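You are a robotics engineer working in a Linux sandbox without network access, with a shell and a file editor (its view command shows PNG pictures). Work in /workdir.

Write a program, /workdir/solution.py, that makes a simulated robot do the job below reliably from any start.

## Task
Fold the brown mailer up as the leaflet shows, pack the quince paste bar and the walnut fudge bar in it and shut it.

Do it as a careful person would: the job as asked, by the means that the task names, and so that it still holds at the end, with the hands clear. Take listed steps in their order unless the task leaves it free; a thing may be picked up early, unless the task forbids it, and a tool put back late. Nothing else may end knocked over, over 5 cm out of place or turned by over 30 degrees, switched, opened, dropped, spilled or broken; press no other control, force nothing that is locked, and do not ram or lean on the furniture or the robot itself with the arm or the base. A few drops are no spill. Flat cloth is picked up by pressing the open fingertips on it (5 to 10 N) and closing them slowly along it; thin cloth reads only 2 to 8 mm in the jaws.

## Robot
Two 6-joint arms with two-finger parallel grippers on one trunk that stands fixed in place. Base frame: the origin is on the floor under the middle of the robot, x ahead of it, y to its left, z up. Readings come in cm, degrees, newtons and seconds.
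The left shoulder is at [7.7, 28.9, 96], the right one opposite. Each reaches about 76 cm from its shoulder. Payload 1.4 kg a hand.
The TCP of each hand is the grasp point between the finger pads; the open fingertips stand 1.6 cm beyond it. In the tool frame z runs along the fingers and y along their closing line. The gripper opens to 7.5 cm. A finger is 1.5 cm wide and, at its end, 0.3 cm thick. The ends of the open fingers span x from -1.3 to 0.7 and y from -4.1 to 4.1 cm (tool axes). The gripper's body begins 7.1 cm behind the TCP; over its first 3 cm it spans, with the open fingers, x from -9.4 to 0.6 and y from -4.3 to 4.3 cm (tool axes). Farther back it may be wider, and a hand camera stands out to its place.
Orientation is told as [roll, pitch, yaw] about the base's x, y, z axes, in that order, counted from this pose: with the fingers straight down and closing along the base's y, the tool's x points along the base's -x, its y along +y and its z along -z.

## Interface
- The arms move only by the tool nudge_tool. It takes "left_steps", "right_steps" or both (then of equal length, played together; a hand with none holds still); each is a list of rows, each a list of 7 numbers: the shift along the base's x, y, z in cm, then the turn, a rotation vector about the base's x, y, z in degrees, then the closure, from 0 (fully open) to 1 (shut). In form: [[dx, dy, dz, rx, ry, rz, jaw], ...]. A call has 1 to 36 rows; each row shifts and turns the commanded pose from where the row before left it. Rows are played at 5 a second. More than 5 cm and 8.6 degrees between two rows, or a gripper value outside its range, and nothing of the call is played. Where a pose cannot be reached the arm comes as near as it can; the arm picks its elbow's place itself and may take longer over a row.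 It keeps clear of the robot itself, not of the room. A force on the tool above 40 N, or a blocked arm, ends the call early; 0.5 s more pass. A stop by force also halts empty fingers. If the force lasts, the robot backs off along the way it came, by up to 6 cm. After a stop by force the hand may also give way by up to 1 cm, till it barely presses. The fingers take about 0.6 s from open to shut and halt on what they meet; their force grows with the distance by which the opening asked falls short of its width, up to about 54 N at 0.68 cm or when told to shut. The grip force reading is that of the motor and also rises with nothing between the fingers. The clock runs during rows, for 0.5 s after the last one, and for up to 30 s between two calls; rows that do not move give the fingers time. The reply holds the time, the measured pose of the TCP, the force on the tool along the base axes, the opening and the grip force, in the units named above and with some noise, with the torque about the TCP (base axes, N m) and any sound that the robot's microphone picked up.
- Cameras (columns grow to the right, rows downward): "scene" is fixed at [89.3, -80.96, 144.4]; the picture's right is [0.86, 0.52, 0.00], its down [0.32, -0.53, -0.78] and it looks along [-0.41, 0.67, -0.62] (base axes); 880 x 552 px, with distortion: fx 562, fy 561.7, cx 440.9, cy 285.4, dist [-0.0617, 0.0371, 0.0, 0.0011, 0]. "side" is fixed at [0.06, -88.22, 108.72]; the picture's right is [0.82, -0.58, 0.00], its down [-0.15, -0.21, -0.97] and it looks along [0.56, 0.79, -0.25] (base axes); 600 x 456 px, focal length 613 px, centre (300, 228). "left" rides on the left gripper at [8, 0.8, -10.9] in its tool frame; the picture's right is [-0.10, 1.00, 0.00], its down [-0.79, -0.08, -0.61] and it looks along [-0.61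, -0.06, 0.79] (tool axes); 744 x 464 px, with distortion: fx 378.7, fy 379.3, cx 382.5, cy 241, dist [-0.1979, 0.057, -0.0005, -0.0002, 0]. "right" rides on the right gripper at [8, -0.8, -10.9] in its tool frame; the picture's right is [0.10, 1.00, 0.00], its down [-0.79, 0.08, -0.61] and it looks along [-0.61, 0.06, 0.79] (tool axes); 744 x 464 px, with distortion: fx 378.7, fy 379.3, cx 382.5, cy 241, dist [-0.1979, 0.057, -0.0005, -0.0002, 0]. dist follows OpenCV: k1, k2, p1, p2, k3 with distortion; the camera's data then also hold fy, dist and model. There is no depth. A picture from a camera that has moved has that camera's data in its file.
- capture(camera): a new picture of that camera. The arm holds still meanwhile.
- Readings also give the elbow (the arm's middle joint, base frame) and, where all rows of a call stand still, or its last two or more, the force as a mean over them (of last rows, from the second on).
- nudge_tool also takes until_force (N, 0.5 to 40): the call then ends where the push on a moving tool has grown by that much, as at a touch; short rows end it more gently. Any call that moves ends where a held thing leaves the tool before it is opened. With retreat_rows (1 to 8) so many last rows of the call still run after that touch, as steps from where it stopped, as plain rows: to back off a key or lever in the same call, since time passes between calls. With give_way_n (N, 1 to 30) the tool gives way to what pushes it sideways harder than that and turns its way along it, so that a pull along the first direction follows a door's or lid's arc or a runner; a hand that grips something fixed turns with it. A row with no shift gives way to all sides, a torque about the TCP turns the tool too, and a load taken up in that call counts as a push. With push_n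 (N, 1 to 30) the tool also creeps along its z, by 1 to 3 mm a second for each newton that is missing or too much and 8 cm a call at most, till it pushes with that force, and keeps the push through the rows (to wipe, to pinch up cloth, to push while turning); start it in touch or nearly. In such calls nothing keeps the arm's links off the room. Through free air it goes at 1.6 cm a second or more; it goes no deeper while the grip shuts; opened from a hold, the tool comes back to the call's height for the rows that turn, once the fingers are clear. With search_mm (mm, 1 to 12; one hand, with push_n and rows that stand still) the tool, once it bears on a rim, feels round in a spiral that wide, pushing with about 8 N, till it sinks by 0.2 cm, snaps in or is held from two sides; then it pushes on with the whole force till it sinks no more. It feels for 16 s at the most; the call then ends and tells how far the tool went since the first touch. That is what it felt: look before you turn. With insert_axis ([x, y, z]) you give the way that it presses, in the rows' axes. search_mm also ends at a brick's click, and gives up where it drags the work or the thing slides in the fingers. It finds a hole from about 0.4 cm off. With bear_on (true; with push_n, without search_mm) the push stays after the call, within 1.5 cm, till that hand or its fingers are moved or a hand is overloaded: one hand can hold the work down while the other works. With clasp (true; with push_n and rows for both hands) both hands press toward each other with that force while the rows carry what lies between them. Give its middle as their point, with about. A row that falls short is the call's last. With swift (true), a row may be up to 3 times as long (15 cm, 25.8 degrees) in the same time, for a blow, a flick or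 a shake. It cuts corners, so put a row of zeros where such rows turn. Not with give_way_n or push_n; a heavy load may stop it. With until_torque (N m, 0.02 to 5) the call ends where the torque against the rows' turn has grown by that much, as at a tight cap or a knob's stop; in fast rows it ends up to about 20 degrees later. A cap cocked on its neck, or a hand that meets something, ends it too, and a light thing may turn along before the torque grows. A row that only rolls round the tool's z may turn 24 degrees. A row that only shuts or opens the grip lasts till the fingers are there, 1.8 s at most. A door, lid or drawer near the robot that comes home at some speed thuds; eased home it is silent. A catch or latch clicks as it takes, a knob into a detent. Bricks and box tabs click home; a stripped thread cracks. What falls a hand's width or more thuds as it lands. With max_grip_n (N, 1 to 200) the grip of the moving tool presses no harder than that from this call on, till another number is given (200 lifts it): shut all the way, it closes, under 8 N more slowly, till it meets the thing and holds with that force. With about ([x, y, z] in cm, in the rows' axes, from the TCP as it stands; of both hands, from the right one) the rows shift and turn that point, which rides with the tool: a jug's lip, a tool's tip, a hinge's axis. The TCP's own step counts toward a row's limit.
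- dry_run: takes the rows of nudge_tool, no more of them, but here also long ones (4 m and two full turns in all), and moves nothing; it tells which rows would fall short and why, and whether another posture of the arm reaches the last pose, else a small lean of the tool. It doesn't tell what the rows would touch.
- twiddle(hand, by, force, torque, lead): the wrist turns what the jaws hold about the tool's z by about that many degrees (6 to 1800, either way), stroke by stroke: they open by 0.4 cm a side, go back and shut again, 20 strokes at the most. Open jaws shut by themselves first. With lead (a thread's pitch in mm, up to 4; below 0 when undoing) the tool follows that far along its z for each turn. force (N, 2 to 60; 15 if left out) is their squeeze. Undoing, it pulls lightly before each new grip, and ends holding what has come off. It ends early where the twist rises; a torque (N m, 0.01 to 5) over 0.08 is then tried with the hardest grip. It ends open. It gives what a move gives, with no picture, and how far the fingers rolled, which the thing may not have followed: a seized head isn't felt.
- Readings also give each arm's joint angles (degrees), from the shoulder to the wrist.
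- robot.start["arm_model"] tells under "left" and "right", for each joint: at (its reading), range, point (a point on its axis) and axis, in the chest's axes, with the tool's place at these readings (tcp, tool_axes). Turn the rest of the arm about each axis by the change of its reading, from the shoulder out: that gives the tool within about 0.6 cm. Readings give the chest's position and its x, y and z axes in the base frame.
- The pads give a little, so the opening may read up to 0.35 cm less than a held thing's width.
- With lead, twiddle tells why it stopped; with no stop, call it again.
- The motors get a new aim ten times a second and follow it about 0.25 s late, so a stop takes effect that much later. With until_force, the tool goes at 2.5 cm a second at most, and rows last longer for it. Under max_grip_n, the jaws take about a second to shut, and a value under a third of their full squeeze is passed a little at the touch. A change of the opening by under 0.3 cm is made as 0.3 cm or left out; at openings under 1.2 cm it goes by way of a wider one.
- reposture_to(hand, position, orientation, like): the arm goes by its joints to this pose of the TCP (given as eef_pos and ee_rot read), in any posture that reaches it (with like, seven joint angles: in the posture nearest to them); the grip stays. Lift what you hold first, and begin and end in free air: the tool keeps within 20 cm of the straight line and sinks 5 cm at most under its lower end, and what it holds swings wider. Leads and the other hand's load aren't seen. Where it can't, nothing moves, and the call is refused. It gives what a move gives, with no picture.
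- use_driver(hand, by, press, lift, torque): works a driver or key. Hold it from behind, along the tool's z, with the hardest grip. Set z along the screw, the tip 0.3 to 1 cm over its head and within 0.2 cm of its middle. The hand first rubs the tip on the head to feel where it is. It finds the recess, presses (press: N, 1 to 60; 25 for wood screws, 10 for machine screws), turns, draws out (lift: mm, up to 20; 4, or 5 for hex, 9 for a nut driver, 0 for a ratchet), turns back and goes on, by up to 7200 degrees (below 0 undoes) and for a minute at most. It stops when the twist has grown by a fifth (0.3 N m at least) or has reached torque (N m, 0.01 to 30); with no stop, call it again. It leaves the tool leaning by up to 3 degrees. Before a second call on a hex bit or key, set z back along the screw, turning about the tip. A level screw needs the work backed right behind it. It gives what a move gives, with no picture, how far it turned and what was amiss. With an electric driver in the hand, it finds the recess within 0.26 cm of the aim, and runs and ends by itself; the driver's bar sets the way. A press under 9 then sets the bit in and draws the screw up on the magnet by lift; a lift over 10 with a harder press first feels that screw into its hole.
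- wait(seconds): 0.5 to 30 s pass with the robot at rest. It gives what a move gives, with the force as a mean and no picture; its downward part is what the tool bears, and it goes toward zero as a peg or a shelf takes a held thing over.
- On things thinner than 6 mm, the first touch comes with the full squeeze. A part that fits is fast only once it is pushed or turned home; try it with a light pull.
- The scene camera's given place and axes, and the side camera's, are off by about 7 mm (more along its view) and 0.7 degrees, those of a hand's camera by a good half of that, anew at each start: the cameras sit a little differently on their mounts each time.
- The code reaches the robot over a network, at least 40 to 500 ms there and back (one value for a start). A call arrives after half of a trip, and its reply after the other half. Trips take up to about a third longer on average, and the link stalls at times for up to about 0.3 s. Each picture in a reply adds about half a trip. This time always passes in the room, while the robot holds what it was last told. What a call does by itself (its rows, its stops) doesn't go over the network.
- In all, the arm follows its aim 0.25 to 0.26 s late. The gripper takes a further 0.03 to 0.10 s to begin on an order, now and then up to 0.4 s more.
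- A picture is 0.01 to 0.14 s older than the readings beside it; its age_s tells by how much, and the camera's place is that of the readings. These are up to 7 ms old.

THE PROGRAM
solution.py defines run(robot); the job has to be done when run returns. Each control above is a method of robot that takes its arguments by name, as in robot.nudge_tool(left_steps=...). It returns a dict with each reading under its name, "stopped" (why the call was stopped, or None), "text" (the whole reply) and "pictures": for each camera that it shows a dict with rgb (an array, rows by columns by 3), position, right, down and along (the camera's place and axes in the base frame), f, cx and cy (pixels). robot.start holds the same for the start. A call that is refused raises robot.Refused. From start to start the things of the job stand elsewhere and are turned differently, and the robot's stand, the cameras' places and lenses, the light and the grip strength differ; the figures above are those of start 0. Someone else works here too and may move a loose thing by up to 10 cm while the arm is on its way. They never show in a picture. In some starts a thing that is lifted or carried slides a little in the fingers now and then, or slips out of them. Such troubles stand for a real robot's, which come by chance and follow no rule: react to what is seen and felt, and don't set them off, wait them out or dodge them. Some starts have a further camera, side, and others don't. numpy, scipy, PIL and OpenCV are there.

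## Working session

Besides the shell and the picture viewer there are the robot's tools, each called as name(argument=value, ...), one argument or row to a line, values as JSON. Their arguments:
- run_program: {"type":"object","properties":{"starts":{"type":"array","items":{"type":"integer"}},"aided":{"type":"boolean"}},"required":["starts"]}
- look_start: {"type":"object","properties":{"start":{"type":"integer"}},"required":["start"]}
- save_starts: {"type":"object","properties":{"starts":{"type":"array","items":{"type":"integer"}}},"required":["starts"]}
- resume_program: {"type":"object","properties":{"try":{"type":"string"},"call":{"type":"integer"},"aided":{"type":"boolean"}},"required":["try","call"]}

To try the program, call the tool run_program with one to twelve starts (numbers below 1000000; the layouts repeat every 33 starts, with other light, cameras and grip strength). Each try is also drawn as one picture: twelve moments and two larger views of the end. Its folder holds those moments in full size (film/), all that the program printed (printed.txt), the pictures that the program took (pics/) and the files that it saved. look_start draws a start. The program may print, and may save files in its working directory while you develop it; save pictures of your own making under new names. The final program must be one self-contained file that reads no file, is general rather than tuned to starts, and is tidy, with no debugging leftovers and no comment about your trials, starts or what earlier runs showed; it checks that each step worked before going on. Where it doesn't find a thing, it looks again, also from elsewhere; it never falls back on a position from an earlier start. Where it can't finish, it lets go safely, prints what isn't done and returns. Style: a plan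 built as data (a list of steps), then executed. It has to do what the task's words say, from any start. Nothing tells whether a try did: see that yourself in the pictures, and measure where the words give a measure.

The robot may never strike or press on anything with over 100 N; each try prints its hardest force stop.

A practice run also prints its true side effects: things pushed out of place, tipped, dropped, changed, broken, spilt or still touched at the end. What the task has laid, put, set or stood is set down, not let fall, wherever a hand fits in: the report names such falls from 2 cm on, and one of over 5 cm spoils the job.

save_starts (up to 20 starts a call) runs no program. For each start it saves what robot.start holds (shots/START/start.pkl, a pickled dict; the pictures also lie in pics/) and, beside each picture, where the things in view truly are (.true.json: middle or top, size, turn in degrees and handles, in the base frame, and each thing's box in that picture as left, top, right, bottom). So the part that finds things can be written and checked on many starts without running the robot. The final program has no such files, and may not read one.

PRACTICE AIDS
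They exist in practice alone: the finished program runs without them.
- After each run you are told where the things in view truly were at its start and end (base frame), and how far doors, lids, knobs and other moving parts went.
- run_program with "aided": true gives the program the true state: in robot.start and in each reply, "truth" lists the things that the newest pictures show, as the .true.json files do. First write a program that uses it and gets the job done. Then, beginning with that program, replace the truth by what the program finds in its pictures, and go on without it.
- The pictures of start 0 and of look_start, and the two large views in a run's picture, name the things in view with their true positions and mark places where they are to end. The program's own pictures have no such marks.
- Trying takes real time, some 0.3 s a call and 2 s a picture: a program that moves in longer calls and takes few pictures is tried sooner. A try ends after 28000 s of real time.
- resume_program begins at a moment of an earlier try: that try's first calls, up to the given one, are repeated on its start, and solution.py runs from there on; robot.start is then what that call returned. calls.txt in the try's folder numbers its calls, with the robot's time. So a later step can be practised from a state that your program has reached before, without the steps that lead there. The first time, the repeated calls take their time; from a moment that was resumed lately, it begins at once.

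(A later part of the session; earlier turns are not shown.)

```bash
cd /workdir; cat src/10_base.py src/20_mailer.py src/30_arm.py src/80_plan.py
```

```text
"""Fold the brown mailer, pack the two bars in it and shut it.

Lengths are in cm, angles in degrees, forces in N. The mailer's own axes are u (to its right), v (toward its lid)
and z (up from the table). A filter fits a hinged model of the mailer to its outline in the pictures and learns
the errors of the arms and cameras along with it. PLAN, at the end, lists the steps and the check on each.
"""
import re
from contextlib import suppress
from copy import copy
from dataclasses import dataclass, field, replace
from functools import partial
from itertools import product
from typing import Callable

import cv2
import numpy as np
from scipy.ndimage import map_coordinates
from scipy.spatial.transform import Rotation

TABLE = 74.0
HANDS = ("left", "right")
SIDE = {"left": -1, "right": 1}
OTHER = {"left": "right", "right": "left"}
UP = np.array([0.0, 0.0, 1.0])


class Trouble(Exception):
    """A step did not go as it should."""


class OutOfReach(Trouble):
    """A move was not begun, because a hand cannot follow it."""


# ---------------------------------------------------------------- geometry

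def vec(*values):
    return np.array(values, float)


def unit(vector):
    return vector / (np.linalg.norm(vector, axis=-1, keepdims=True) + 1e-12)


def sin(degrees):
    return np.sin(np.radians(degrees))


def cos(degrees):
    return np.cos(np.radians(degrees))


def turn(vector):
    return cv2.Rodrigues(np.radians(np.asarray(vector, float)))[0]


def turn_between(first, second):
    return Rotation.from_matrix(second @ first.T).as_rotvec(degrees=True)


def pose(position, axes):
    matrix = np.eye(4)
    matrix[:3, :3], matrix[:3, 3] = axes, position
    return matrix


def swing(pivot, vector):
    """The motion that turns about a point."""
    axes = turn(vector)
    return pose(pivot - axes @ pivot, axes)


def shifted(error):
    """The motion by a shift and a turn, given as six numbers."""
    return pose(error[:3], turn(error[3:6]))


def carry(matrix, points):
    return np.asarray(points, float) @ matrix[:3, :3].T + matrix[:3, 3]


def squared(axes):
    left, _, right = np.linalg.svd(np.asarray(axes, float))
    return left @ right


def wrap(degrees):
    return (degrees + 180) % 360 - 180


def fill(mask, pixels):
    cv2.fillPoly(mask, [np.round(pixels * 4).astype(np.int32)], 1, shift=2)


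# ---------------------------------------------------------------- the mailer

BOARD = 0.3
CREASE_STIFFNESS = 0.028        # N cm per degree, for each cm of crease


def both_halves(half):
    return half + [(-u, v) for u, v in reversed(half)]


@dataclass
class Panel:
    """A piece of the flat blank, hinged to its parent along u or v; `out` points away from the hinge."""
    parent: str
    hinge: float
    out: tuple
    corners: list

    def __post_init__(self):
        self.out = vec(*self.out, 0)
        self.axis = np.cross(self.out, UP)
        self.pivot = self.out * self.hinge + UP * BOARD / 2
        corners = np.array([(u, v, BOARD / 2) for u, v in self.corners])
        if np.cross(corners, np.roll(corners, -1, 0))[:, 2].sum() < 0:
            corners = corners[::-1]
        outward = corners @ self.out
        self.reach = outward.max() - self.hinge
        self.stiffness = CREASE_STIFFNESS * np.ptp(corners[outward < outward.min() + 0.01] @ self.axis)
        rim, along = [], []
        for a, b in zip(corners, np.roll(corners, -1, 0)):
            count = max(1, round(np.linalg.norm(b - a) / 0.45))
            rim += [a + (b - a) * (i + 0.5) / count for i in range(count)]
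            along += [unit(b - a)] * count
        self.rim, self.along = np.array(rim), np.array(along)
        self.shape = np.zeros((600, 600), np.uint8)
        fill(self.shape, 10 * corners[:, :2] + 300)

    def hides(self, eyes, points):
        """Whether the panel lies between eyes and points, both given as if the blank lay flat."""
        near, far = eyes[..., 2:] - BOARD / 2, points[..., 2:] - BOARD / 2
        crossing = points + (eyes - points) * far / (far - near)
        column, row = np.moveaxis(np.clip(10 * crossing[..., :2] + 300, 0, 599).astype(int), -1, 0)
        return ((near * far < 0) & (abs(far) > 0.2))[..., 0] & (self.shape[row, column] > 0)


def blank():
    panels = {
        "floor": Panel(None, 0, (0, 1), both_halves([(9.32, -5.65), (9.32, 5.65)])),
        "front wall": Panel("floor", 5.65, (0, -1), both_halves(
            [(0.3, -10.75), (0.85, -11.15), (1.07, -11.78), (9, -11.78), (9, -5.65)])),
        "back wall": Panel("floor", 5.65, (0, 1), both_halves([(9, 5.65), (9, 11.76)])),
        "lid": Panel("back wall", 11.76, (0, 1), both_halves([(8.22, 11.76), (8.22, 22.7)])),
        "tuck flap": Panel("lid", 22.7, (0, 1), both_halves(
            [(7.72, 22.7), (7.72, 26.2), (7.44, 27.2), (6.7, 27.93), (5.72, 28.22)])),
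    }
    ear = [(9, 5.97), (13.9, 5.97), (14.2, 6.25), (14.2, 10.03), (11.75, 11.39), (9, 11.59)]
    inner = [(16.1, 5.39), (22, 5.1), (22, 4.05), (22.27, 3.85), (22.27, 2.1), (22, 1.9)]
    wing = [(8.22, 12), (9.4, 12.36), (10.6, 13.1), (12.05, 14.72), (13.38, 16.75), (13.38, 20.3), (8.22, 22.1)]
    for side, s in SIDE.items():
        for name, parent, hinge, corners in (
                ("front ear", "front wall", 9, [(u, -v) for u, v in ear]),
                ("back ear", "back wall", 9, ear),
                ("outer wall", "floor", 9.32, [(9.32, -5.8), (15.42, -5.8), (15.42, 5.8), (9.32, 5.8)]),
                ("wall top", f"{side} outer wall", 15.42, [(15.42, -5.42), (16.1, -5.4), (16.1, 5.4), (15.42, 5.42)]),
                ("inner wall", f"{side} wall top", 16.1, inner + [(u, -v) for u, v in reversed(inner)]),
                ("wing", "lid", 8.22, wing)):
            panels[f"{side} {name}"] = Panel(parent, hinge, (s, 0), [(s * u, v) for u, v in corners])
    return panels


PANELS = blank()
CREASES = list(PANELS)[1:]


def panel_poses(place, angles):
    """Where each panel is carried to, for the mailer at (x, y, yaw) with these crease angles."""
    poses = {"floor": pose((place[0], place[1], TABLE), turn(UP * place[2]))}
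    for name, angle in zip(CREASES, angles):
        panel = PANELS[name]
        poses[name] = poses[panel.parent] @ swing(panel.pivot, panel.axis * angle)
    return poses


def hangs_on(name):
    """The creases between the floor and this panel."""
    return [] if name == "floor" else [name] + hangs_on(PANELS[name].parent)


def is_card(point):
    """Whether a point of the flat blank's plane lies on the blank or close by it."""
    return any(cv2.pointPolygonTest(panel.rim[:, :2].astype(np.float32), tuple(point[:2]), True) > -0.8
               for panel in PANELS.values())


# ---------------------------------------------------------------- the arms

TIP = vec(0, 0, 1.6)
CAMERA = vec(8, 0, -10.9)
FULL_OPENING = 7.5
FINGERS_DOWN = np.diag([-1.0, 1.0, -1.0])
JOINTS = [0, 1, 3, 4, 5, 6]
STIFFNESS = vec(80, 80, 80, 10, 10, 10)             # N m per radian
STRENGTH = vec(11.5, 11.5, 11.5, 2.8, 2.8, 2.8)     # N m
FLEX = 0.07                                         # the links' share in a joint's give, which its reading misses
FRICTION = vec(0.25, 0.6, 0.55, 0.5, 0.35, 0.3)     # degrees by which a joint trails its command
BALL = unit(np.array(list(product((-1, 0, 1), repeat=3)), float))
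# An arm's flaws: joint offsets, its foot's shift and turn, its camera's shift and turn.
FLAW_SPREAD = vec(1.5, 1.5, 1.5, 3, 3, 3, 1, 0.7, 0.5, 0.4, 0.4, 0.4, 0.3, 0.3, 0.3, 0.4, 0.4, 0.4)


def closure(opening):
    return 1 - opening / FULL_OPENING


def block(xs, ys, zs):
    return np.array(list(product(xs, ys, zs)), float)


def hand_parts(opening):
    """The fingers, the gripper's body, the wrist and the camera, each given by its corners in the tool's axes."""
    blade = [(0.7, 0, 1.6), (0.7, 0.3, 1.6), (-0.7, 0, 1.6), (-0.7, 0.3, 1.6), (-4.5, 0, -2), (-4.5, 1.2, -2)]
    finger = np.vstack([blade, block((0.9, -9), (0, 2.5), (-4.7, -6.5))]) + (0, opening / 2, 0)
    return [finger, finger * (1, -1, 1), block((0.9, -9.4), (-4.5, 4.5), (-6, -9)),
            block((-1.3, -7.3), (-3, 3), (-9, -24)), block((-1, 10), (-1.8, 1.8), (-9.5, -13.5))]


class Arm:
    """One arm: its kinematics, its last readings and its last command."""

    def __init__(self, name, start):
        model, chest = start["arm_model"][name], np.array(start["chest position"])
        self.name = name
        self.zero = np.array(model["at"])[JOINTS]
        self.limits = np.array(model["range"])[JOINTS].T
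        self.points = np.array(model["point"])[JOINTS] + chest
        self.axes = unit(np.array(model["axis"])[JOINTS])
        self.tool = pose(np.array(model["tcp"]) + chest, squared(np.array(model["tool_axes"]).T))
        self.flaws, self.asked = np.zeros(len(FLAW_SPREAD)), np.array(start[f"{name}_joint angles"])[JOINTS]
        self.read(start)
        self.jaw = round(closure(self.opening), 2)
        self.command, self.asked = self.reading, self.joints
        self.aim_here()

    def read(self, reply):
        tilt = Rotation.from_euler("xyz", reply[f"{self.name}_ee_rot"], degrees=True).as_matrix()
        joints = np.array(reply[f"{self.name}_joint angles"])[JOINTS]
        self.joints = joints - FLEX * (self.asked - joints)
        self.flex = self.chain(self.joints)[0] @ np.linalg.inv(self.chain(joints)[0])
        self.reading = self.flex @ pose(reply[f"{self.name}_eef_pos"], tilt @ FINGERS_DOWN)
        self.opening = reply[f"{self.name}_width"]
        self.force = np.array(reply[f"{self.name}_ft_force"])

    def aim_here(self):
        self.goal, self.lead = self.joints, np.zeros(6)
        self.aim = Aim(self.tip(), self.true_pose()[:3, :3], self.jaw)

    def chain(self, joints):
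        """The tool's pose, and a point on each joint's axis with that axis."""
        motion, points, axes = np.eye(4), [], []
        for point, axis, angle in zip(self.points, self.axes, joints - self.zero):
            points.append(motion[:3, :3] @ point + motion[:3, 3])
            axes.append(motion[:3, :3] @ axis)
            motion = motion @ swing(point, axis * angle)
        return motion @ self.tool, np.array(points), np.array(axes)

    def foot(self, flaws):
        return pose(flaws[6:9], np.eye(3)) @ swing(self.points[0], flaws[9:12])

    def correction(self, joints, flaws):
        """The motion from where the tool is read to where it is."""
        return self.foot(flaws) @ self.chain(joints + flaws[:6])[0] @ np.linalg.inv(self.chain(joints)[0])

    def true_pose(self):
        return self.correction(self.joints, self.flaws) @ self.reading

    def tip(self, at=TIP):
        return carry(self.true_pose(), at)

    def parts(self, whole):
        """Points on the hand's convex parts and, for the whole arm, on its links."""
        shares, tool = np.linspace(0, 1, 6)[:, None, None, None], self.true_pose()
        parts = [carry(tool, (part[:, None] * shares + part * (1 - shares)).reshape(-1, 3))
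                 for part in hand_parts(self.opening)]
        points = self.chain(self.joints + self.flaws[:6])[1]
        links = [(np.linspace(a, b, 4)[:, None] + 4.8 * BALL).reshape(-1, 3) for a, b in zip(points[:4], points[1:])]
        return parts + links if whole else parts[:3]

    def solve(self, aim, joints):
        """The joint readings that bring the tool truly to an aim, and by how far they miss it.

        Where the joints do not allow all, the tool's point is kept rather than its stance: 1 cm counts as 14 degrees.
        """
        target, (low, high) = np.linalg.inv(self.foot(self.flaws)) @ aim.pose(), self.limits + [[2], [-2]]
        for _ in range(40):
            tool, points, axes = self.chain(joints + self.flaws[:6])
            here = carry(tool, aim.at)
            gap = np.r_[carry(target, aim.at) - here, turn_between(tool[:3, :3], target[:3, :3]) / 14]
            slope = np.vstack([np.radians(np.cross(axes, here - points).T), axes.T / 14])
            slope *= np.where(gap @ slope > 0, joints < high, joints > low)
            step = np.linalg.solve(slope.T @ slope + 1e-4 * np.eye(6), gap @ slope)
            if abs(step).max() < 0.01:
                break
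            joints = np.clip(joints + step * min(1, 20 / abs(step).max()), low, high)
        return joints, np.linalg.norm(gap)

    def posture(self, aim):
        """Like solve, but from an easy posture that faces the aim."""
        x, y, _ = carry(aim.pose(), (0, 0, -18)) - self.points[0]
        easy = vec(self.zero[0], 15, 85, 50, 90, 0)
        now = self.chain(easy)[0][:3, 3] - self.points[0]
        easy[0] += self.axes[0, 2] * np.degrees(np.arctan2(y, x) - np.arctan2(now[1], now[0]))
        for share in (1 / 3, 2 / 3, 1):
            tool = self.chain(easy + self.flaws[:6])[0]
            easy, miss = self.solve(Aim(carry(tool, TIP), tool[:3, :3], 0).toward(aim, share), easy)
        return easy, miss

    def command_for(self, aim):
        """The joint angles to ask for, to take the arm on to an aim: they lead it by its friction and give."""
        goal, miss = self.solve(aim, self.goal)
        if miss > 1.5:
            raise OutOfReach(f"the {self.name} hand cannot reach {np.round(aim.point, 1)}")
        self.lead = np.clip(self.lead + 2 * (goal - self.goal), -FRICTION, FRICTION)
        self.goal = goal
        tool, points, axes = self.chain(goal)
        torque = np.cross(axes, carry(tool, aim.at) - points) @ aim.force / 100
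        torque /= max(1, abs(torque / STRENGTH).max())
        return np.clip(goal + self.lead + (1 + FLEX) * np.degrees(torque / STIFFNESS), *self.limits + [[1], [-1]])


@dataclass
class Aim:
    """Where a point of the tool is to be, how the tool stands, the jaws' closure and the push at that point."""
    point: np.ndarray
    axes: np.ndarray
    jaw: float
    force: np.ndarray = field(default_factory=lambda: np.zeros(3))
    at: np.ndarray = field(default_factory=TIP.copy)

    def pose(self):
        return pose(self.point - self.axes @ self.at, self.axes)

    def toward(self, other, share):
        def mix(a, b):
            return a + (b - a) * share
        return Aim(mix(carry(self.pose(), other.at), other.point),
                   turn(turn_between(self.axes, other.axes) * share) @ self.axes,
                   mix(self.jaw, other.jaw), mix(self.force, other.force), other.at)

    def moved(self, shift, force=(0, 0, 0)):
        return replace(self, point=self.point + shift, force=vec(*force))


# ---------------------------------------------------------------- the plan

def folded(least, *creases):
    return lambda body: min(map(body.belief.angle, creases)) >= least


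def noted(what):
    return lambda body: what in body.done


def placed(goal, leeway):
    return lambda body: (abs(gap_to(body, goal(body))) < leeway).all()


@dataclass
class Step:
    goal: str
    action: Callable
    check: Callable
    tries: int = 3
    needs: "Step" = None        # a step that is carried out again before each try, if its check no longer holds


IN_PLACE = Step("put the mailer back in its place", turn_by_front_wall, placed(lambda body: FACING, (2, 2.8, 6)))

PLAN = [
    Step("find the mailer", survey, noted("survey"), 2),
    *(Step(f"clear the {bar.name} out of the way", partial(clear_bar, bar=bar), partial(out_of_the_way, bar=bar), 5)
      for bar in (QUINCE, FUDGE)),
    Step("lay the blank crosswise", slide_blank, placed(crosswise, (1.8, 2.5, 7)), 10),
    Step("raise the front wall", raise_front_wall, folded(50, "front wall"), 4),
    Step("raise the back wall", raise_back_wall, folded(52, "back wall"), 4),
    Step("stand both walls upright", squeeze_walls, folded(78, "front wall", "back wall")),
    Step("turn the mailer to face the robot", turn_by_front_wall, placed(lambda body: FACING, (1.5, 2.5, 5)), 5),
    *(Step(f"fold the {hand} ears in", partial(fold_ears, hand=hand),
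           folded(EAR_FOLDED, f"{hand} front ear", f"{hand} back ear"), 3, IN_PLACE) for hand in HANDS),
    *(Step(f"fold and lock the {hand} side wall", partial(fold_side, hand=hand), noted(f"{hand} lock"), 4, IN_PLACE)
      for hand in reversed(HANDS)),
    *(Step(f"pack the {bar.name}", partial(pack_bar, bar=bar), noted(bar), 4, IN_PLACE) for bar in (QUINCE, FUDGE)),
    *(Step(f"fold the {hand} wing", partial(fold_wing, hand=hand), folded(82, f"{hand} wing"), 3, IN_PLACE)
      for hand in HANDS),
    Step("fold the tuck flap", crease_tuck, folded(38, "tuck flap"), 3, IN_PLACE),
    Step("tip the lid forward", crease_lid, folded(9, "lid")),
    Step("shut the lid", tuck_in, folded(85, "lid")),
]


def let_go(body):
    """Take the push off both hands, set down what they carry, open their jaws and draw them out."""
    for hand, arm in body.arms.items():
        free = Aim(arm.tip(), arm.true_pose()[:3, :3], arm.jaw)
        with suppress(Trouble, body.robot.Refused):
            body.move({hand: free}, rest=2)
            if arm.jaw == 1 and arm.opening > 3:
                body.move({hand: free.moved((TABLE + 0.3 - free.point[2]) * UP)}, pace=0.5, until_force=6)
    for hand, arm in body.arms.items():
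        free = Aim(arm.tip(), arm.true_pose()[:3, :3], 0.8 if arm.opening < 0.5 else 0)
        with suppress(Trouble, body.robot.Refused):
            body.move({hand: free}, rest=3)
            body.move({hand: withdrawn(free, 10)})


def carry_out(body, step):
    """Try a step, and stand back and look after each try, till its check holds."""
    for _ in range(step.tries):
        if step.check(body):
            break
        if step.needs:
            carry_out(body, step.needs)
        try:
            step.action(body)
        except (Trouble, body.robot.Refused) as trouble:
            print(f"{step.goal}: {trouble}")
            let_go(body)
        stand_back(body)
    return step.check(body)


def run(robot):
    body = Body(robot)
    for number, step in enumerate(PLAN):
        try:
            if carry_out(body, step):
                continue
        except (Trouble, robot.Refused) as trouble:
            print(f"{step.goal}: {trouble}")
            let_go(body)
        print("Not done:", "; ".join(step.goal for step in PLAN[number:]))
        return
    print("The mailer is folded, packed and shut.")
```

run_program(
  starts=[116,117,119,122,124,125,128,129,131,105,107,109],
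)

```text
start 116: the program ran to its end; ended at 1165 s after 519 calls; force stops 0; side effects: none; picture: runs/081_start116/film.png
truly, at the start (base frame, cm): brown mailer middle [39.5, -4.8, 74.1], turned -78.0 degrees; quince paste bar middle [54.4, 33.3, 74.9], turned 165.0 degrees; brown mailer inside top [39.9, -4.7, 74.3], turned -78.0 degrees; walnut fudge bar middle [57.6, -26.3, 74.8], turned -170.0 degrees; neck gasket middle [32.6, -66.0, 74.3], turned -90.0 degrees; riser tube middle [52.6, -66.0, 83.6], turned -90.0 degrees; level sleeve middle [52.6, -60.0, 77.5], turned -90.0 degrees; neck collar middle [32.6, -75.0, 74.4], turned -90.0 degrees; draining block middle [52.6, -66.0, 75.9], turned -90.0 degrees; gas charger middle [52.6, -71.5, 77.8], turned -90.0 degrees; brown mailer right inner wall middle [43.6, -23.5, 74.1], turned to 0.0 degrees (shut 90.0, open 0.0); siphon bottle middle [47.6, -88.0, 83.2], turned -90.0 degrees; brown mailer right wall top middle [42.9, -20.2, 74.1], turned to 0.0 degrees (shut 90.0, open 0.0); brown mailer left inner wall middle [35.4, 13.9, 74.1], turned to 0.0 degrees (shut 90.0, open 0.0); brown mailer right front ear middle [33.6, -17.8, 74.1], turned to -0.0 degrees (shut 90.0, open 0.0); brown mailer right outer wall middle [42.1, -16.9, 74.1], turned to -0.0 degrees (shut 90.0, open 0.0)
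truly, at the end (base frame, cm): brown mailer middle [38.8, 0.7, 74.1], turned -83.0 degrees; quince paste bar middle [39.0, 1.2, 75.2], turned 95.0 degrees; brown mailer inside top [39.2, 0.7, 74.3], turned -83.0 degrees; walnut fudge bar middle [39.2, 0.1, 77.0], turned -84.0 degrees; brown mailer left wall top middle [37.7, 9.6, 80.2], turned to 93.2 degrees (shut 90.0, open 0.0); brown mailer right wall top middle [39.9, -8.3, 80.2], turned to 92.9 degrees (shut 90.0, open 0.0); brown mailer left front ear middle [34.5, 9.2, 77.1], turned to 89.5 degrees (shut 90.0, open 0.0); brown mailer right front ear middle [36.8, -8.7, 77.1], turned to 89.5 degrees (shut 90.0, open 0.0); brown mailer left outer wall middle [37.7, 9.9, 77.2], turned to 89.6 degrees (shut 90.0, open 0.0); brown mailer left lid wing middle [37.9, 8.8, 77.8], turned to 89.0 degrees (shut 90.0, open 0.0); brown mailer left inner wall middle [37.7, 9.2, 77.2], turned to 86.1 degrees (shut 90.0, open 0.0); brown mailer right outer wall middle [40.0, -8.6, 77.2], turned to 89.6 degrees (shut 90.0, open 0.0); brown mailer right lid wing middle [39.9, -7.5, 77.8], turned to 89.0 degrees (shut 90.0, open 0.0); brown mailer right inner wall middle [39.9, -7.9, 77.2], turned to 86.4 degrees (shut 90.0, open 0.0); brown mailer left back ear middle [40.8, 10.0, 77.0], turned to 89.5 degrees (shut 90.0, open 0.0); brown mailer right back ear middle [43.0, -7.9, 77.0], turned to 89.5 degrees (shut 90.0, open 0.0)
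truly, parts that move: brown mailer right inner wall turns from 90 (shut) to 0 (open) degrees: 0 at the start, 0 to 110.8 on the way, 86.4 at the end; brown mailer right wall top turns from 90 (shut) to 0 (open) degrees: 0 at the start, -1.3 to 98.6 on the way, 92.9 at the end; brown mailer left inner wall turns from 90 (shut) to 0 (open) degrees: 0 at the start, 0 to 105.3 on the way, 86.1 at the end; brown mailer right front ear turns from 90 (shut) to 0 (open) degrees: -0 at the start, -14.2 to 158.5 on the way, 89.5 at the end; brown mailer right outer wall turns from 90 (shut) to 0 (open) degrees: -0 at the start, -0 to 90.4 on the way, 89.6 at the end; brown mailer left wall top turns from 90 (shut) to 0 (open) degrees: 0 at the start, 0 to 99.3 on the way, 93.2 at the end; brown mailer left outer wall turns from 90 (shut) to 0 (open) degrees: -0 at the start, -0.2 to 90.4 on the way, 89.6 at the end; brown mailer front wall turns from 90 (shut) to 0 (open) degrees: 0 at the start, 0 to 143.2 on the way, 89.3 at the end
lay the blank crosswise: the right hand has strayed from its way
The mailer is folded, packed and shut.

start 117: the program ran to its end; ended at 1108 s after 515 calls; force stops 0; side effects: none; picture: runs/081_start117/film.png
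truly, at the start (base frame, cm): brown mailer middle [39.4, 13.3, 74.1], turned -140.0 degrees; quince paste bar middle [38.1, 36.1, 74.9], turned -143.0 degrees; brown mailer inside top [39.7, 13.0, 74.3], turned -140.0 degrees; walnut fudge bar middle [40.4, -25.3, 74.8], turned 44.0 degrees; brown mailer right inner wall middle [24.7, 1.1, 74.1], turned to 0.0 degrees (shut 90.0, open 0.0); brown mailer right wall top middle [27.3, 3.2, 74.1], turned to 0.0 degrees (shut 90.0, open 0.0); brown mailer right back ear middle [36.1, -0.6, 74.1], turned to 0.0 degrees (shut 90.0, open 0.0); brown mailer right outer wall middle [29.9, 5.4, 74.1], turned to -0.0 degrees (shut 90.0, open 0.0); brown mailer right lid wing middle [42.5, -6.7, 74.1], turned to 0.0 degrees (shut 90.0, open 0.0); brown mailer right front ear middle [25.1, 12.5, 74.1], turned to -0.0 degrees (shut 90.0, open 0.0); brown mailer back wall middle [45.0, 6.6, 74.1], turned to -0.0 degrees (shut 90.0, open 0.0); brown mailer lid middle [50.5, 0.0, 74.1], turned to -0.0 degrees (shut 90.0, open 0.0); brown mailer front wall middle [33.9, 20.0, 74.1], turned to 0.0 degrees (shut 90.0, open 0.0); brown mailer tuck flap middle [55.7, -6.3, 74.1], turned to -0.0 degrees (shut 90.0, open 0.0); brown mailer left back ear middle [53.7, 14.0, 74.1], turned to 0.0 degrees (shut 90.0, open 0.0); brown mailer left lid wing middle [58.5, 6.6, 74.1], turned to 0.0 degrees (shut 90.0, open 0.0)
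truly, at the end (base frame, cm): brown mailer middle [39.4, 0.7, 74.1], turned -96.0 degrees; quince paste bar middle [39.7, 1.3, 75.2], turned 84.0 degrees; brown mailer inside top [39.8, 0.7, 74.3], turned -96.0 degrees; walnut fudge bar middle [38.6, 1.3, 77.0], turned 87.0 degrees; brown mailer right wall top middle [38.4, -8.2, 80.2], turned to 93.2 degrees (shut 90.0, open 0.0); brown mailer left wall top middle [40.3, 9.7, 80.2], turned to 92.9 degrees (shut 90.0, open 0.0); brown mailer right front ear middle [35.2, -7.9, 77.1], turned to 89.5 degrees (shut 90.0, open 0.0); brown mailer right outer wall middle [38.4, -8.6, 77.2], turned to 89.6 degrees (shut 90.0, open 0.0); brown mailer left front ear middle [37.1, 10.0, 77.1], turned to 89.5 degrees (shut 90.0, open 0.0); brown mailer right lid wing middle [38.6, -7.5, 77.8], turned to 89.0 degrees (shut 90.0, open 0.0); brown mailer right inner wall middle [38.4, -7.9, 77.2], turned to 86.2 degrees (shut 90.0, open 0.0); brown mailer left outer wall middle [40.4, 10.0, 77.2], turned to 89.6 degrees (shut 90.0, open 0.0); brown mailer left lid wing middle [40.3, 8.9, 77.8], turned to 89.0 degrees (shut 90.0, open 0.0); brown mailer left inner wall middle [40.3, 9.3, 77.2], turned to 86.4 degrees (shut 90.0, open 0.0); brown mailer right back ear middle [41.5, -8.6, 77.0], turned to 89.5 degrees (shut 90.0, open 0.0); brown mailer left back ear middle [43.4, 9.4, 77.0], turned to 89.5 degrees (shut 90.0, open 0.0)
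truly, parts that move: brown mailer right inner wall turns from 90 (shut) to 0 (open) degrees: 0 at the start, 0 to 110.2 on the way, 86.2 at the end; brown mailer right wall top turns from 90 (shut) to 0 (open) degrees: 0 at the start, -1.5 to 99.1 on the way, 93.2 at the end; brown mailer right back ear turns from 90 (shut) to 0 (open) degrees: 0 at the start, -30.5 to 149.5 on the way, 89.5 at the end; brown mailer right outer wall turns from 90 (shut) to 0 (open) degrees: -0 at the start, -0 to 90.5 on the way, 89.6 at the end; brown mailer right lid wing turns from 90 (shut) to 0 (open) degrees: 0 at the start, -2.3 to 150.2 on the way, 89 at the end; brown mailer right front ear turns from 90 (shut) to 0 (open) degrees: -0 at the start, -19.4 to 155.6 on the way, 89.5 at the end; brown mailer back wall turns from 90 (shut) to 0 (open) degrees: -0 at the start, -0 to 148.9 on the way, 91.1 at the end; brown mailer lid turns from 90 (shut) to 0 (open) degrees: -0 at the start, -20.2 to 91.4 on the way, 91.4 at the end
The mailer is folded, packed and shut.

start 119: the program ran to its end; ended at 1064 s after 526 calls; force stops 2, the hardest at 40 N; side effects: none; picture: runs/081_start119/film.png
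truly, at the start (base frame, cm): brown mailer middle [44.4, -11.8, 74.1], turned -80.0 degrees; quince paste bar middle [57.6, 23.2, 74.9], turned -168.0 degrees; brown mailer inside top [44.8, -11.7, 74.3], turned -80.0 degrees; walnut fudge bar middle [43.7, -44.4, 74.8], turned 152.0 degrees; neck gasket middle [42.6, -76.0, 74.3], turned -90.0 degrees; neck collar middle [42.6, -85.0, 74.4], turned -90.0 degrees; brown mailer right inner wall middle [47.8, -30.6, 74.1], turned to 0.0 degrees (shut 90.0, open 0.0); brown mailer right front ear middle [38.1, -24.6, 74.1], turned to -0.0 degrees (shut 90.0, open 0.0); riser tube middle [62.6, -76.0, 83.6], turned -90.0 degrees; brown mailer right wall top middle [47.2, -27.3, 74.1], turned to 0.0 degrees (shut 90.0, open 0.0); brown mailer left inner wall middle [41.0, 7.0, 74.1], turned to 0.0 degrees (shut 90.0, open 0.0); brown mailer right outer wall middle [46.6, -24.0, 74.1], turned to -0.0 degrees (shut 90.0, open 0.0); draining block middle [62.6, -76.0, 75.9], turned -90.0 degrees
truly, at the end (base frame, cm): brown mailer middle [39.4, -0.4, 74.1], turned -84.0 degrees; quince paste bar middle [40.1, -0.8, 75.2], turned 94.0 degrees; brown mailer inside top [39.8, -0.4, 74.3], turned -84.0 degrees; walnut fudge bar middle [39.3, -0.3, 77.0], turned -85.0 degrees; brown mailer left wall top middle [38.5, 8.5, 80.2], turned to 93.0 degrees (shut 90.0, open 0.0); brown mailer right wall top middle [40.3, -9.4, 80.2], turned to 93.0 degrees (shut 90.0, open 0.0); brown mailer left front ear middle [35.3, 8.2, 77.1], turned to 89.5 degrees (shut 90.0, open 0.0); brown mailer right front ear middle [37.2, -9.7, 77.1], turned to 89.5 degrees (shut 90.0, open 0.0); brown mailer left outer wall middle [38.5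, 8.9, 77.2], turned to 89.6 degrees (shut 90.0, open 0.0); brown mailer left lid wing middle [38.7, 7.7, 77.8], turned to 89.6 degrees (shut 90.0, open 0.0); brown mailer left inner wall middle [38.5, 8.2, 77.2], turned to 86.4 degrees (shut 90.0, open 0.0); brown mailer right outer wall middle [40.4, -9.7, 77.2], turned to 89.6 degrees (shut 90.0, open 0.0); brown mailer right lid wing middle [40.3, -8.5, 77.8], turned to 92.0 degrees (shut 90.0, open 0.0); brown mailer right inner wall middle [40.3, -9.0, 77.2], turned to 86.4 degrees (shut 90.0, open 0.0); brown mailer left back ear middle [41.6, 8.8, 77.0], turned to 89.5 degrees (shut 90.0, open 0.0); brown mailer right back ear middle [43.4, -9.1, 77.0], turned to 89.5 degrees (shut 90.0, open 0.0)
truly, parts that move: brown mailer right inner wall turns from 90 (shut) to 0 (open) degrees: 0 at the start, 0 to 110.3 on the way, 86.4 at the end; brown mailer right front ear turns from 90 (shut) to 0 (open) degrees: -0 at the start, -18 to 152.1 on the way, 89.5 at the end; brown mailer right wall top turns from 90 (shut) to 0 (open) degrees: 0 at the start, -1.3 to 97 on the way, 93 at the end; brown mailer left inner wall turns from 90 (shut) to 0 (open) degrees: 0 at the start, 0 to 105.9 on the way, 86.4 at the end; brown mailer right outer wall turns from 90 (shut) to 0 (open) degrees: -0 at the start, -0 to 90.7 on the way, 89.6 at the end; brown mailer front wall turns from 90 (shut) to 0 (open) degrees: 0 at the start, 0 to 144.5 on the way, 89.3 at the end; brown mailer left wall top turns from 90 (shut) to 0 (open) degrees: 0 at the start, 0 to 99.5 on the way, 93 at the end; brown mailer right back ear turns from 90 (shut) to 0 (open) degrees: 0 at the start, -27.5 to 150 on the way, 89.5 at the end
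lay the blank crosswise: the move was cut short (stopped in row 2 (left hand): the force on the tool passed its limit at 40 N (the readings are from after the stop); the commanded pose is now the measured one)
The mailer is folded, packed and shut.

start 122: the program ran to its end; ended at 209 s after 146 calls; force stops 0; side effects: none; picture: runs/081_start122/film.png
truly, at the start (base frame, cm): brown mailer middle [45.1, -1.4, 74.1], turned -159.0 degrees; quince paste bar middle [36.0, 18.9, 74.9], turned 92.0 degrees; brown mailer inside top [45.3, -1.8, 74.3], turned -159.0 degrees; walnut fudge bar middle [45.2, -35.8, 74.8], turned -97.0 degrees; brown mailer right inner wall middle [27.3, -8.3, 74.1], turned to -0.0 degrees (shut 90.0, open 0.0); brown mailer right wall top middle [30.4, -7.1, 74.1], turned to -0.0 degrees (shut 90.0, open 0.0); brown mailer right back ear middle [37.5, -13.6, 74.1], turned to 0.0 degrees (shut 90.0, open 0.0); brown mailer right outer wall middle [33.6, -5.9, 74.1], turned to -0.0 degrees (shut 90.0, open 0.0); brown mailer right lid wing middle [41.7, -21.3, 74.1], turned to 0.0 degrees (shut 90.0, open 0.0); brown mailer right front ear middle [31.3, 2.4, 74.1], turned to -0.0 degrees (shut 90.0, open 0.0); brown mailer back wall middle [48.3, -9.5, 74.1], turned to -0.0 degrees (shut 90.0, open 0.0); brown mailer lid middle [51.4, -17.5, 74.1], turned to -0.0 degrees (shut 90.0, open 0.0); brown mailer front wall middle [42.0, 6.7, 74.1], turned to 0.0 degrees (shut 90.0, open 0.0); brown mailer tuck flap middle [54.3, -25.1, 74.1], turned to -0.0 degrees (shut 90.0, open 0.0); brown mailer left back ear middle [58.9, -5.2, 74.1], turned to 0.0 degrees (shut 90.0, open 0.0); brown mailer left lid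 wing middle [61.1, -13.8, 74.1], turned to 0.0 degrees (shut 90.0, open 0.0)
truly, at the end (base frame, cm): brown mailer middle [45.1, -1.4, 74.1], turned -159.0 degrees; quince paste bar middle [43.2, 41.2, 74.9], turned 180.0 degrees; brown mailer inside top [45.3, -1.8, 74.3], turned -159.0 degrees; walnut fudge bar middle [45.2, -35.8, 74.8], turned -97.0 degrees; brown mailer right lid wing middle [41.7, -21.3, 74.1], turned to 0.0 degrees (shut 90.0, open 0.0); brown mailer right back ear middle [37.5, -13.6, 74.1], turned to 0.0 degrees (shut 90.0, open 0.0); brown mailer front wall middle [42.0, 6.7, 74.1], turned to 0.0 degrees (shut 90.0, open 0.0); brown mailer right inner wall middle [27.3, -8.3, 74.1], turned to -0.0 degrees (shut 90.0, open 0.0); brown mailer right wall top middle [30.4, -7.1, 74.1], turned to -0.0 degrees (shut 90.0, open 0.0); brown mailer right outer wall middle [33.6, -5.9, 74.1], turned to -0.0 degrees (shut 90.0, open 0.0); brown mailer lid middle [51.4, -17.5, 74.1], turned to -0.0 degrees (shut 90.0, open 0.0); brown mailer right front ear middle [31.3, 2.4, 74.1], turned to -0.0 degrees (shut 90.0, open 0.0); brown mailer tuck flap middle [54.3, -25.1, 74.1], turned to -0.0 degrees (shut 90.0, open 0.0); brown mailer back wall middle [48.3, -9.5, 74.1], turned to -0.0 degrees (shut 90.0, open 0.0); brown mailer left front ear middle [52.8, 10.7, 74.1], turned to -0.0 degrees (shut 90.0, open 0.0); brown mailer left outer wall middle [56.7, 3.1, 74.1], turned to -0.0 degrees (shut 90.0, open 0.0)
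truly, parts that move: brown mailer right inner wall turns from 90 (shut) to 0 (open) degrees: -0 at the start, -0 to -0 on the way, -0 at the end; brown mailer right wall top turns from 90 (shut) to 0 (open) degrees: -0 at the start, -0 to -0 on the way, -0 at the end; brown mailer right back ear turns from 90 (shut) to 0 (open) degrees: 0 at the start, 0 to 0 on the way, 0 at the end; brown mailer right outer wall turns from 90 (shut) to 0 (open) degrees: -0 at the start, -0 to -0 on the way, -0 at the end; brown mailer right lid wing turns from 90 (shut) to 0 (open) degrees: 0 at the start, 0 to 0 on the way, 0 at the end; brown mailer right front ear turns from 90 (shut) to 0 (open) degrees: -0 at the start, -0 to -0 on the way, -0 at the end; brown mailer back wall turns from 90 (shut) to 0 (open) degrees: -0 at the start, -0 to -0 on the way, -0 at the end; brown mailer lid turns from 90 (shut) to 0 (open) degrees: -0 at the start, -0 to -0 on the way, -0 at the end
clear the walnut fudge bar out of the way: the walnut fudge bar has been moved
clear the walnut fudge bar out of the way: the walnut fudge bar has been moved
clear the walnut fudge bar out of the way: the walnut fudge bar has been moved
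clear the walnut fudge bar out of the way: the walnut fudge bar has been moved
clear the walnut fudge bar out of the way: the walnut fudge bar has been moved
Not done: clear the walnut fudge bar out of the way; lay the blank crosswise; raise the front wall; raise the back wall; stand both walls upright; turn the mailer to face the robot; fold the left ears in; fold the right ears in; fold and lock the right side wall; fold and lock the left side wall; pack the quince paste bar; pack the walnut fudge bar; fold the left wing; fold the right wing; fold the tuck flap; tip the lid forward; shut the lid

start 124: the program ran to its end; ended at 1000 s after 511 calls; force stops 0; side effects: none; picture: runs/081_start124/film.png
truly, at the start (base frame, cm): brown mailer middle [32.4, 3.7, 74.1], turned -105.0 degrees; quince paste bar middle [38.8, 32.6, 74.9], turned -51.0 degrees; brown mailer inside top [32.8, 3.6, 74.3], turned -105.0 degrees; walnut fudge bar middle [50.3, -23.6, 74.8], turned 35.0 degrees; brown mailer right outer wall middle [29.2, -8.3, 74.1], turned to -0.0 degrees (shut 90.0, open 0.0); brown mailer right wall top middle [28.3, -11.6, 74.1], turned to 0.0 degrees (shut 90.0, open 0.0); brown mailer right back ear middle [37.7, -9.6, 74.1], turned to 0.0 degrees (shut 90.0, open 0.0); brown mailer right inner wall middle [27.5, -14.8, 74.1], turned to 0.0 degrees (shut 90.0, open 0.0); brown mailer right front ear middle [21.2, -5.2, 74.1], turned to -0.0 degrees (shut 90.0, open 0.0); brown mailer back wall middle [40.8, 1.4, 74.1], turned to -0.0 degrees (shut 90.0, open 0.0); brown mailer right lid wing middle [46.4, -10.9, 74.1], turned to 0.0 degrees (shut 90.0, open 0.0); brown mailer front wall middle [24.0, 5.9, 74.1],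 turned to 0.0 degrees (shut 90.0, open 0.0); brown mailer lid middle [49.1, -0.8, 74.1], turned to -0.0 degrees (shut 90.0, open 0.0); brown mailer left back ear middle [43.6, 12.6, 74.1], turned to 0.0 degrees (shut 90.0, open 0.0); brown mailer left outer wall middle [35.6, 15.7, 74.1], turned to -0.0 degrees (shut 90.0, open 0.0); brown mailer tuck flap middle [57.0, -2.9, 74.1], turned to -0.0 degrees (shut 90.0, open 0.0)
truly, at the end (base frame, cm): brown mailer middle [40.3, 0.4, 74.1], turned -84.0 degrees; quince paste bar middle [40.7, 0.7, 75.2], turned -86.0 degrees; brown mailer inside top [40.7, 0.5, 74.3], turned -84.0 degrees; walnut fudge bar middle [40.3, 0.2, 77.0], turned 95.0 degrees; brown mailer left wall top middle [39.4, 9.4, 80.2], turned to 93.1 degrees (shut 90.0, open 0.0); brown mailer right wall top middle [41.3, -8.5, 80.2], turned to 93.2 degrees (shut 90.0, open 0.0); brown mailer left front ear middle [36.2, 9.1, 77.1], turned to 89.5 degrees (shut 90.0, open 0.0); brown mailer right front ear middle [38.1, -8.9, 77.1], turned to 89.5 degrees (shut 90.0, open 0.0); brown mailer left outer wall middle [39.4, 9.7, 77.2], turned to 89.6 degrees (shut 90.0, open 0.0); brown mailer left lid wing middle [39.6, 8.6, 77.8], turned to 89.5 degrees (shut 90.0, open 0.0); brown mailer left inner wall middle [39.4, 9.0, 77.2], turned to 86.2 degrees (shut 90.0, open 0.0); brown mailer right outer wall middle [41.3, -8.9, 77.2], turned to 89.6 degrees (shut 90.0, open 0.0); brown mailer right lid wing middle [41.3, -7.7, 77.8], turned to 89.0 degrees (shut 90.0, open 0.0); brown mailer right inner wall middle [41.2, -8.2, 77.2], turned to 86.1 degrees (shut 90.0, open 0.0); brown mailer left back ear middle [42.5, 9.7, 77.0], turned to 89.5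 degrees (shut 90.0, open 0.0); brown mailer right back ear middle [44.4, -8.2, 77.0], turned to 89.5 degrees (shut 90.0, open 0.0)
truly, parts that move: brown mailer right outer wall turns from 90 (shut) to 0 (open) degrees: -0 at the start, -0 to 90.6 on the way, 89.6 at the end; brown mailer right wall top turns from 90 (shut) to 0 (open) degrees: 0 at the start, -1.5 to 98.2 on the way, 93.2 at the end; brown mailer right back ear turns from 90 (shut) to 0 (open) degrees: 0 at the start, -27.9 to 146.2 on the way, 89.5 at the end; brown mailer right inner wall turns from 90 (shut) to 0 (open) degrees: 0 at the start, 0 to 110.4 on the way, 86.1 at the end; brown mailer right front ear turns from 90 (shut) to 0 (open) degrees: -0 at the start, -20.1 to 153.6 on the way, 89.5 at the end; brown mailer back wall turns from 90 (shut) to 0 (open) degrees: -0 at the start, -0 to 148.3 on the way, 90.9 at the end; brown mailer right lid wing turns from 90 (shut) to 0 (open) degrees: 0 at the start, -1 to 149.5 on the way, 89 at the end; brown mailer front wall turns from 90 (shut) to 0 (open) degrees: 0 at the start, 0 to 145.3 on the way, 89.3 at the end
The mailer is folded, packed and shut.

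start 125: the program ran to its end; ended at 1163 s after 496 calls; force stops 0; side effects: none; picture: runs/081_start125/film.png
truly, at the start (base frame, cm): brown mailer middle [36.6, -11.2, 74.1], turned -50.0 degrees; quince paste bar middle [36.6, 18.4, 74.9], turned -18.0 degrees; brown mailer inside top [36.9, -11.0, 74.3], turned -50.0 degrees; walnut fudge bar middle [42.4, -42.9, 74.8], turned 162.0 degrees; brown mailer left inner wall middle [24.2, 3.4, 74.1], turned to 0.0 degrees (shut 90.0, open 0.0); brown mailer left wall top middle [26.4, 0.8, 74.1], turned to 0.0 degrees (shut 90.0, open 0.0); brown mailer left outer wall middle [28.6, -1.8, 74.1], turned to -0.0 degrees (shut 90.0, open 0.0); brown mailer left back ear middle [35.7, 3.1, 74.1], turned to 0.0 degrees (shut 90.0, open 0.0); brown mailer left front ear middle [22.6, -8.0, 74.1], turned to -0.0 degrees (shut 90.0, open 0.0); brown mailer left lid wing middle [43.0, 8.0, 74.1], turned to 0.0 degrees (shut 90.0, open 0.0); neck gasket middle [32.6, -76.0, 74.3], turned -90.0 degrees; brown mailer back wall middle [43.2, -5.6, 74.1], turned to -0.0 degrees (shut 90.0, open 0.0); brown mailer front wall middle [30.0, -16.8, 74.1], turned to 0.0 degrees (shut 90.0, open 0.0); brown mailer lid middle [49.7, 0.0, 74.1], turned to -0.0 degrees (shut 90.0, open 0.0); riser tube middle [52.6, -76.0, 83.6], turned -90.0 degrees; neck collar middle [32.6, -85.0, 74.4], turned -90.0 degrees
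truly, at the end (base frame, cm): brown mailer middle [40.3, 1.0, 74.1], turned -82.0 degrees; quince paste bar middle [40.9, 1.2, 75.2], turned -85.0 degrees; brown mailer inside top [40.7, 1.1, 74.3], turned -82.0 degrees; walnut fudge bar middle [40.5, 0.4, 77.0], turned -83.0 degrees; brown mailer left wall top middle [39.1, 10.0, 80.2], turned to 93.5 degrees (shut 90.0, open 0.0); brown mailer right wall top middle [41.5, -7.9, 80.2], turned to 92.9 degrees (shut 90.0, open 0.0); brown mailer left front ear middle [35.9, 9.5, 77.1], turned to 89.5 degrees (shut 90.0, open 0.0); brown mailer right front ear middle [38.3, -8.3, 77.1], turned to 89.5 degrees (shut 90.0, open 0.0); brown mailer left outer wall middle [39.0, 10.3, 77.2], turned to 89.6 degrees (shut 90.0, open 0.0); brown mailer left lid wing middle [39.3, 9.2, 77.8], turned to 89.0 degrees (shut 90.0, open 0.0); brown mailer left inner wall middle [39.1, 9.6, 77.2], turned to 85.8 degrees (shut 90.0, open 0.0); brown mailer right outer wall middle [41.5, -8.2, 77.2], turned to 89.6 degrees (shut 90.0, open 0.0); brown mailer right lid wing middle [41.5, -7.0, 77.8], turned to 91.1 degrees (shut 90.0, open 0.0); brown mailer right inner wall middle [41.4, -7.5, 77.2], turned to 86.4 degrees (shut 90.0, open 0.0); brown mailer left back ear middle [42.1, 10.4, 77.0], turned to 89.5 degrees (shut 90.0, open 0.0); brown mailer right back ear middle [44.6, -7.5, 77.0], turned to 89.5 degrees (shut 90.0, open 0.0)
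truly, parts that move: brown mailer left inner wall turns from 90 (shut) to 0 (open) degrees: 0 at the start, 0 to 106.8 on the way, 85.8 at the end; brown mailer left wall top turns from 90 (shut) to 0 (open) degrees: 0 at the start, 0 to 98.7 on the way, 93.5 at the end; brown mailer left outer wall turns from 90 (shut) to 0 (open) degrees: -0 at the start, -0.3 to 90.4 on the way, 89.6 at the end; brown mailer left back ear turns from 90 (shut) to 0 (open) degrees: 0 at the start, -27.9 to 153.2 on the way, 89.5 at the end; brown mailer left front ear turns from 90 (shut) to 0 (open) degrees: -0 at the start, -27.8 to 155.6 on the way, 89.5 at the end; brown mailer left lid wing turns from 90 (shut) to 0 (open) degrees: 0 at the start, 0 to 150.7 on the way, 89 at the end; brown mailer back wall turns from 90 (shut) to 0 (open) degrees: -0 at the start, -0 to 148.3 on the way, 90.9 at the end; brown mailer front wall turns from 90 (shut) to 0 (open) degrees: 0 at the start, 0 to 148.5 on the way, 89.3 at the end
The mailer is folded, packed and shut.

start 128: the program ran to its end; ended at 1226 s after 505 calls; force stops 0; side effects: none; picture: runs/081_start128/film.png
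truly, at the start (base frame, cm): brown mailer middle [47.4, 4.2, 74.1], turned -55.0 degrees; quince paste bar middle [50.2, 30.8, 74.9], turned -150.0 degrees; brown mailer inside top [47.8, 4.5, 74.3], turned -55.0 degrees; walnut fudge bar middle [59.7, -31.3, 74.8], turned 145.0 degrees; neck gasket middle [37.6, -66.0, 74.3], turned -90.0 degrees; level sleeve middle [57.6, -60.0, 77.5], turned -90.0 degrees; neck collar middle [37.6, -75.0, 74.4], turned -90.0 degrees; draining block middle [57.6, -66.0, 75.9], turned -90.0 degrees; brown mailer left inner wall middle [36.5, 20.0, 74.1], turned to 0.0 degrees (shut 90.0, open 0.0); brown mailer left wall top middle [38.4, 17.2, 74.1], turned to 0.0 degrees (shut 90.0, open 0.0); siphon bottle middle [52.6, -88.0, 83.2], turned -90.0 degrees
truly, at the end (base frame, cm): brown mailer middle [40.1, 1.1, 74.1], turned -82.0 degrees; quince paste bar middle [40.5, 1.4, 75.2], turned 96.0 degrees; brown mailer inside top [40.5, 1.2, 74.3], turned -82.0 degrees; walnut fudge bar middle [40.0, 0.8, 77.0], turned -84.0 degrees; brown mailer left wall top middle [38.9, 10.1, 80.2], turned to 93.1 degrees (shut 90.0, open 0.0); brown mailer right wall top middle [41.3, -7.8, 80.2], turned to 92.9 degrees (shut 90.0, open 0.0); brown mailer left front ear middle [35.8, 9.6, 77.1], turned to 89.5 degrees (shut 90.0, open 0.0); brown mailer left outer wall middle [38.9, 10.4, 77.2], turned to 89.6 degrees (shut 90.0, open 0.0); brown mailer right front ear middle [38.2, -8.2, 77.1], turned to 89.5 degrees (shut 90.0, open 0.0); brown mailer left lid wing middle [39.1, 9.3, 77.8], turned to 89.0 degrees (shut 90.0, open 0.0); brown mailer left inner wall middle [39.0, 9.7, 77.2], turned to 86.2 degrees (shut 90.0, open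 0.0); brown mailer right outer wall middle [41.4, -8.1, 77.2], turned to 89.6 degrees (shut 90.0, open 0.0); brown mailer right lid wing middle [41.3, -7.0, 77.8], turned to 89.5 degrees (shut 90.0, open 0.0); brown mailer left back ear middle [42.0, 10.5, 77.0], turned to 89.5 degrees (shut 90.0, open 0.0); brown mailer right inner wall middle [41.3, -7.4, 77.2], turned to 86.5 degrees (shut 90.0, open 0.0); brown mailer right back ear middle [44.4, -7.4, 77.0], turned to 89.5 degrees (shut 90.0, open 0.0)
truly, parts that move: brown mailer left inner wall turns from 90 (shut) to 0 (open) degrees: 0 at the start, 0 to 106 on the way, 86.2 at the end; brown mailer left wall top turns from 90 (shut) to 0 (open) degrees: 0 at the start, 0 to 99.3 on the way, 93.1 at the end; brown mailer left outer wall turns from 90 (shut) to 0 (open) degrees: -0 at the start, -0 to 90.4 on the way, 89.6 at the end; brown mailer left front ear turns from 90 (shut) to 0 (open) degrees: -0 at the start, -21.5 to 149.6 on the way, 89.5 at the end; brown mailer left back ear turns from 90 (shut) to 0 (open) degrees: 0 at the start, -28 to 148.9 on the way, 89.5 at the end; brown mailer right front ear turns from 90 (shut) to 0 (open) degrees: -0 at the start, -21.5 to 153 on the way, 89.5 at the end; brown mailer left lid wing turns from 90 (shut) to 0 (open) degrees: 0 at the start, 0 to 149.9 on the way, 89 at the end; brown mailer front wall turns from 90 (shut) to 0 (open) degrees: 0 at the start, 0 to 145.8 on the way, 89.3 at the end
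The mailer is folded, packed and shut.

start 129: the program ran to its end; ended at 1133 s after 524 calls; force stops 0; side effects: none; picture: runs/081_start129/film.png
truly, at the start (base frame, cm): brown mailer middle [41.5, 4.7, 74.1], turned -96.0 degrees; quince paste bar middle [42.7, 35.6, 74.9], turned -150.0 degrees; brown mailer inside top [41.9, 4.7, 74.3], turned -96.0 degrees; walnut fudge bar middle [43.7, -32.4, 74.8], turned -103.0 degrees; brown mailer left front ear middle [34.2, 17.1, 74.1], turned to -0.0 degrees (shut 90.0, open 0.0); brown mailer front wall middle [32.9, 5.7, 74.1], turned to 0.0 degrees (shut 90.0, open 0.0); brown mailer right front ear middle [31.8, -5.8, 74.1], turned to -0.0 degrees (shut 90.0, open 0.0); brown mailer left outer wall middle [42.8, 17.1, 74.1], turned to -0.0 degrees (shut 90.0, open 0.0); brown mailer left wall top middle [43.2, 20.4, 74.1], turned to 0.0 degrees (shut 90.0, open 0.0); brown mailer left inner wall middle [43.5, 23.7, 74.1], turned to 0.0 degrees (shut 90.0, open 0.0); brown mailer right wall top middle [39.8, -11.0, 74.1], turned to 0.0 degrees (shut 90.0, open 0.0); brown mailer right outer wall middle [40.2, -7.6, 74.1], turned to -0.0 degrees (shut 90.0, open 0.0); brown mailer right inner wall middle [39.5, -14.3, 74.1], turned to 0.0 degrees (shut 90.0, open 0.0); brown mailer left back ear middle [51.3, 15.3, 74.1], turned to 0.0 degrees (shut 90.0, open 0.0); brown mailer back wall middle [50.2, 3.8, 74.1], turned to -0.0 degrees (shut 90.0, open 0.0); brown mailer right back ear middle [48.8, -7.6, 74.1], turned to 0.0 degrees (shut 90.0, open 0.0)
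truly, at the end (base frame, cm): brown mailer middle [39.4, 0.1, 74.1], turned -94.0 degrees; quince paste bar middle [39.8, 0.7, 75.2], turned 87.0 degrees; brown mailer inside top [39.8, 0.1, 74.3], turned -94.0 degrees; walnut fudge bar middle [39.0, -0.2, 77.0], turned -93.0 degrees; brown mailer right wall top middle [38.7, -8.9, 80.2], turned to 92.9 degrees (shut 90.0, open 0.0); brown mailer left wall top middle [40.0, 9.1, 80.2], turned to 93.6 degrees (shut 90.0, open 0.0); brown mailer right front ear middle [35.5, -8.7, 77.1], turned to 89.5 degrees (shut 90.0, open 0.0); brown mailer left front ear middle [36.8, 9.3, 77.1], turned to 89.5 degrees (shut 90.0, open 0.0); brown mailer right outer wall middle [38.7, -9.2, 77.2], turned to 89.6 degrees (shut 90.0, open 0.0); brown mailer right lid wing middle [38.9, -8.1, 77.8], turned to 89.3 degrees (shut 90.0, open 0.0); brown mailer right inner wall middle [38.8, -8.5, 77.2], turned to 86.5 degrees (shut 90.0, open 0.0); brown mailer left outer wall middle [40.0, 9.4, 77.2], turned to 89.6 degrees (shut 90.0, open 0.0); brown mailer left lid wing middle [40.0, 8.3, 77.8], turned to 89.0 degrees (shut 90.0, open 0.0); brown mailer left inner wall middle [40.0, 8.7, 77.2], turned to 85.7 degrees (shut 90.0, open 0.0); brown mailer right back ear middle [41.8, -9.1, 77.0], turned to 89.5 degrees (shut 90.0, open 0.0); brown mailer left back ear middle [43.1, 8.8, 77.0], turned to 89.5 degrees (shut 90.0, open 0.0)
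truly, parts that move: brown mailer left front ear turns from 90 (shut) to 0 (open) degrees: -0 at the start, -16 to 151.6 on the way, 89.5 at the end; brown mailer front wall turns from 90 (shut) to 0 (open) degrees: 0 at the start, 0 to 143.8 on the way, 89.3 at the end; brown mailer right front ear turns from 90 (shut) to 0 (open) degrees: -0 at the start, -16 to 155.2 on the way, 89.5 at the end; brown mailer left outer wall turns from 90 (shut) to 0 (open) degrees: -0 at the start, -0 to 90.4 on the way, 89.6 at the end; brown mailer left wall top turns from 90 (shut) to 0 (open) degrees: 0 at the start, 0 to 98.7 on the way, 93.6 at the end; brown mailer left inner wall turns from 90 (shut) to 0 (open) degrees: 0 at the start, 0 to 109.2 on the way, 85.7 at the end; brown mailer right wall top turns from 90 (shut) to 0 (open) degrees: 0 at the start, -1.3 to 98.4 on the way, 92.9 at the end; brown mailer right outer wall turns from 90 (shut) to 0 (open) degrees: -0 at the start, -0 to 90.4 on the way, 89.6 at the end
lay the blank crosswise: the left hand has strayed from its way
The mailer is folded, packed and shut.

start 131: the program ran to its end; ended at 1049 s after 537 calls; force stops 0; side effects: none; picture: runs/081_start131/film.png
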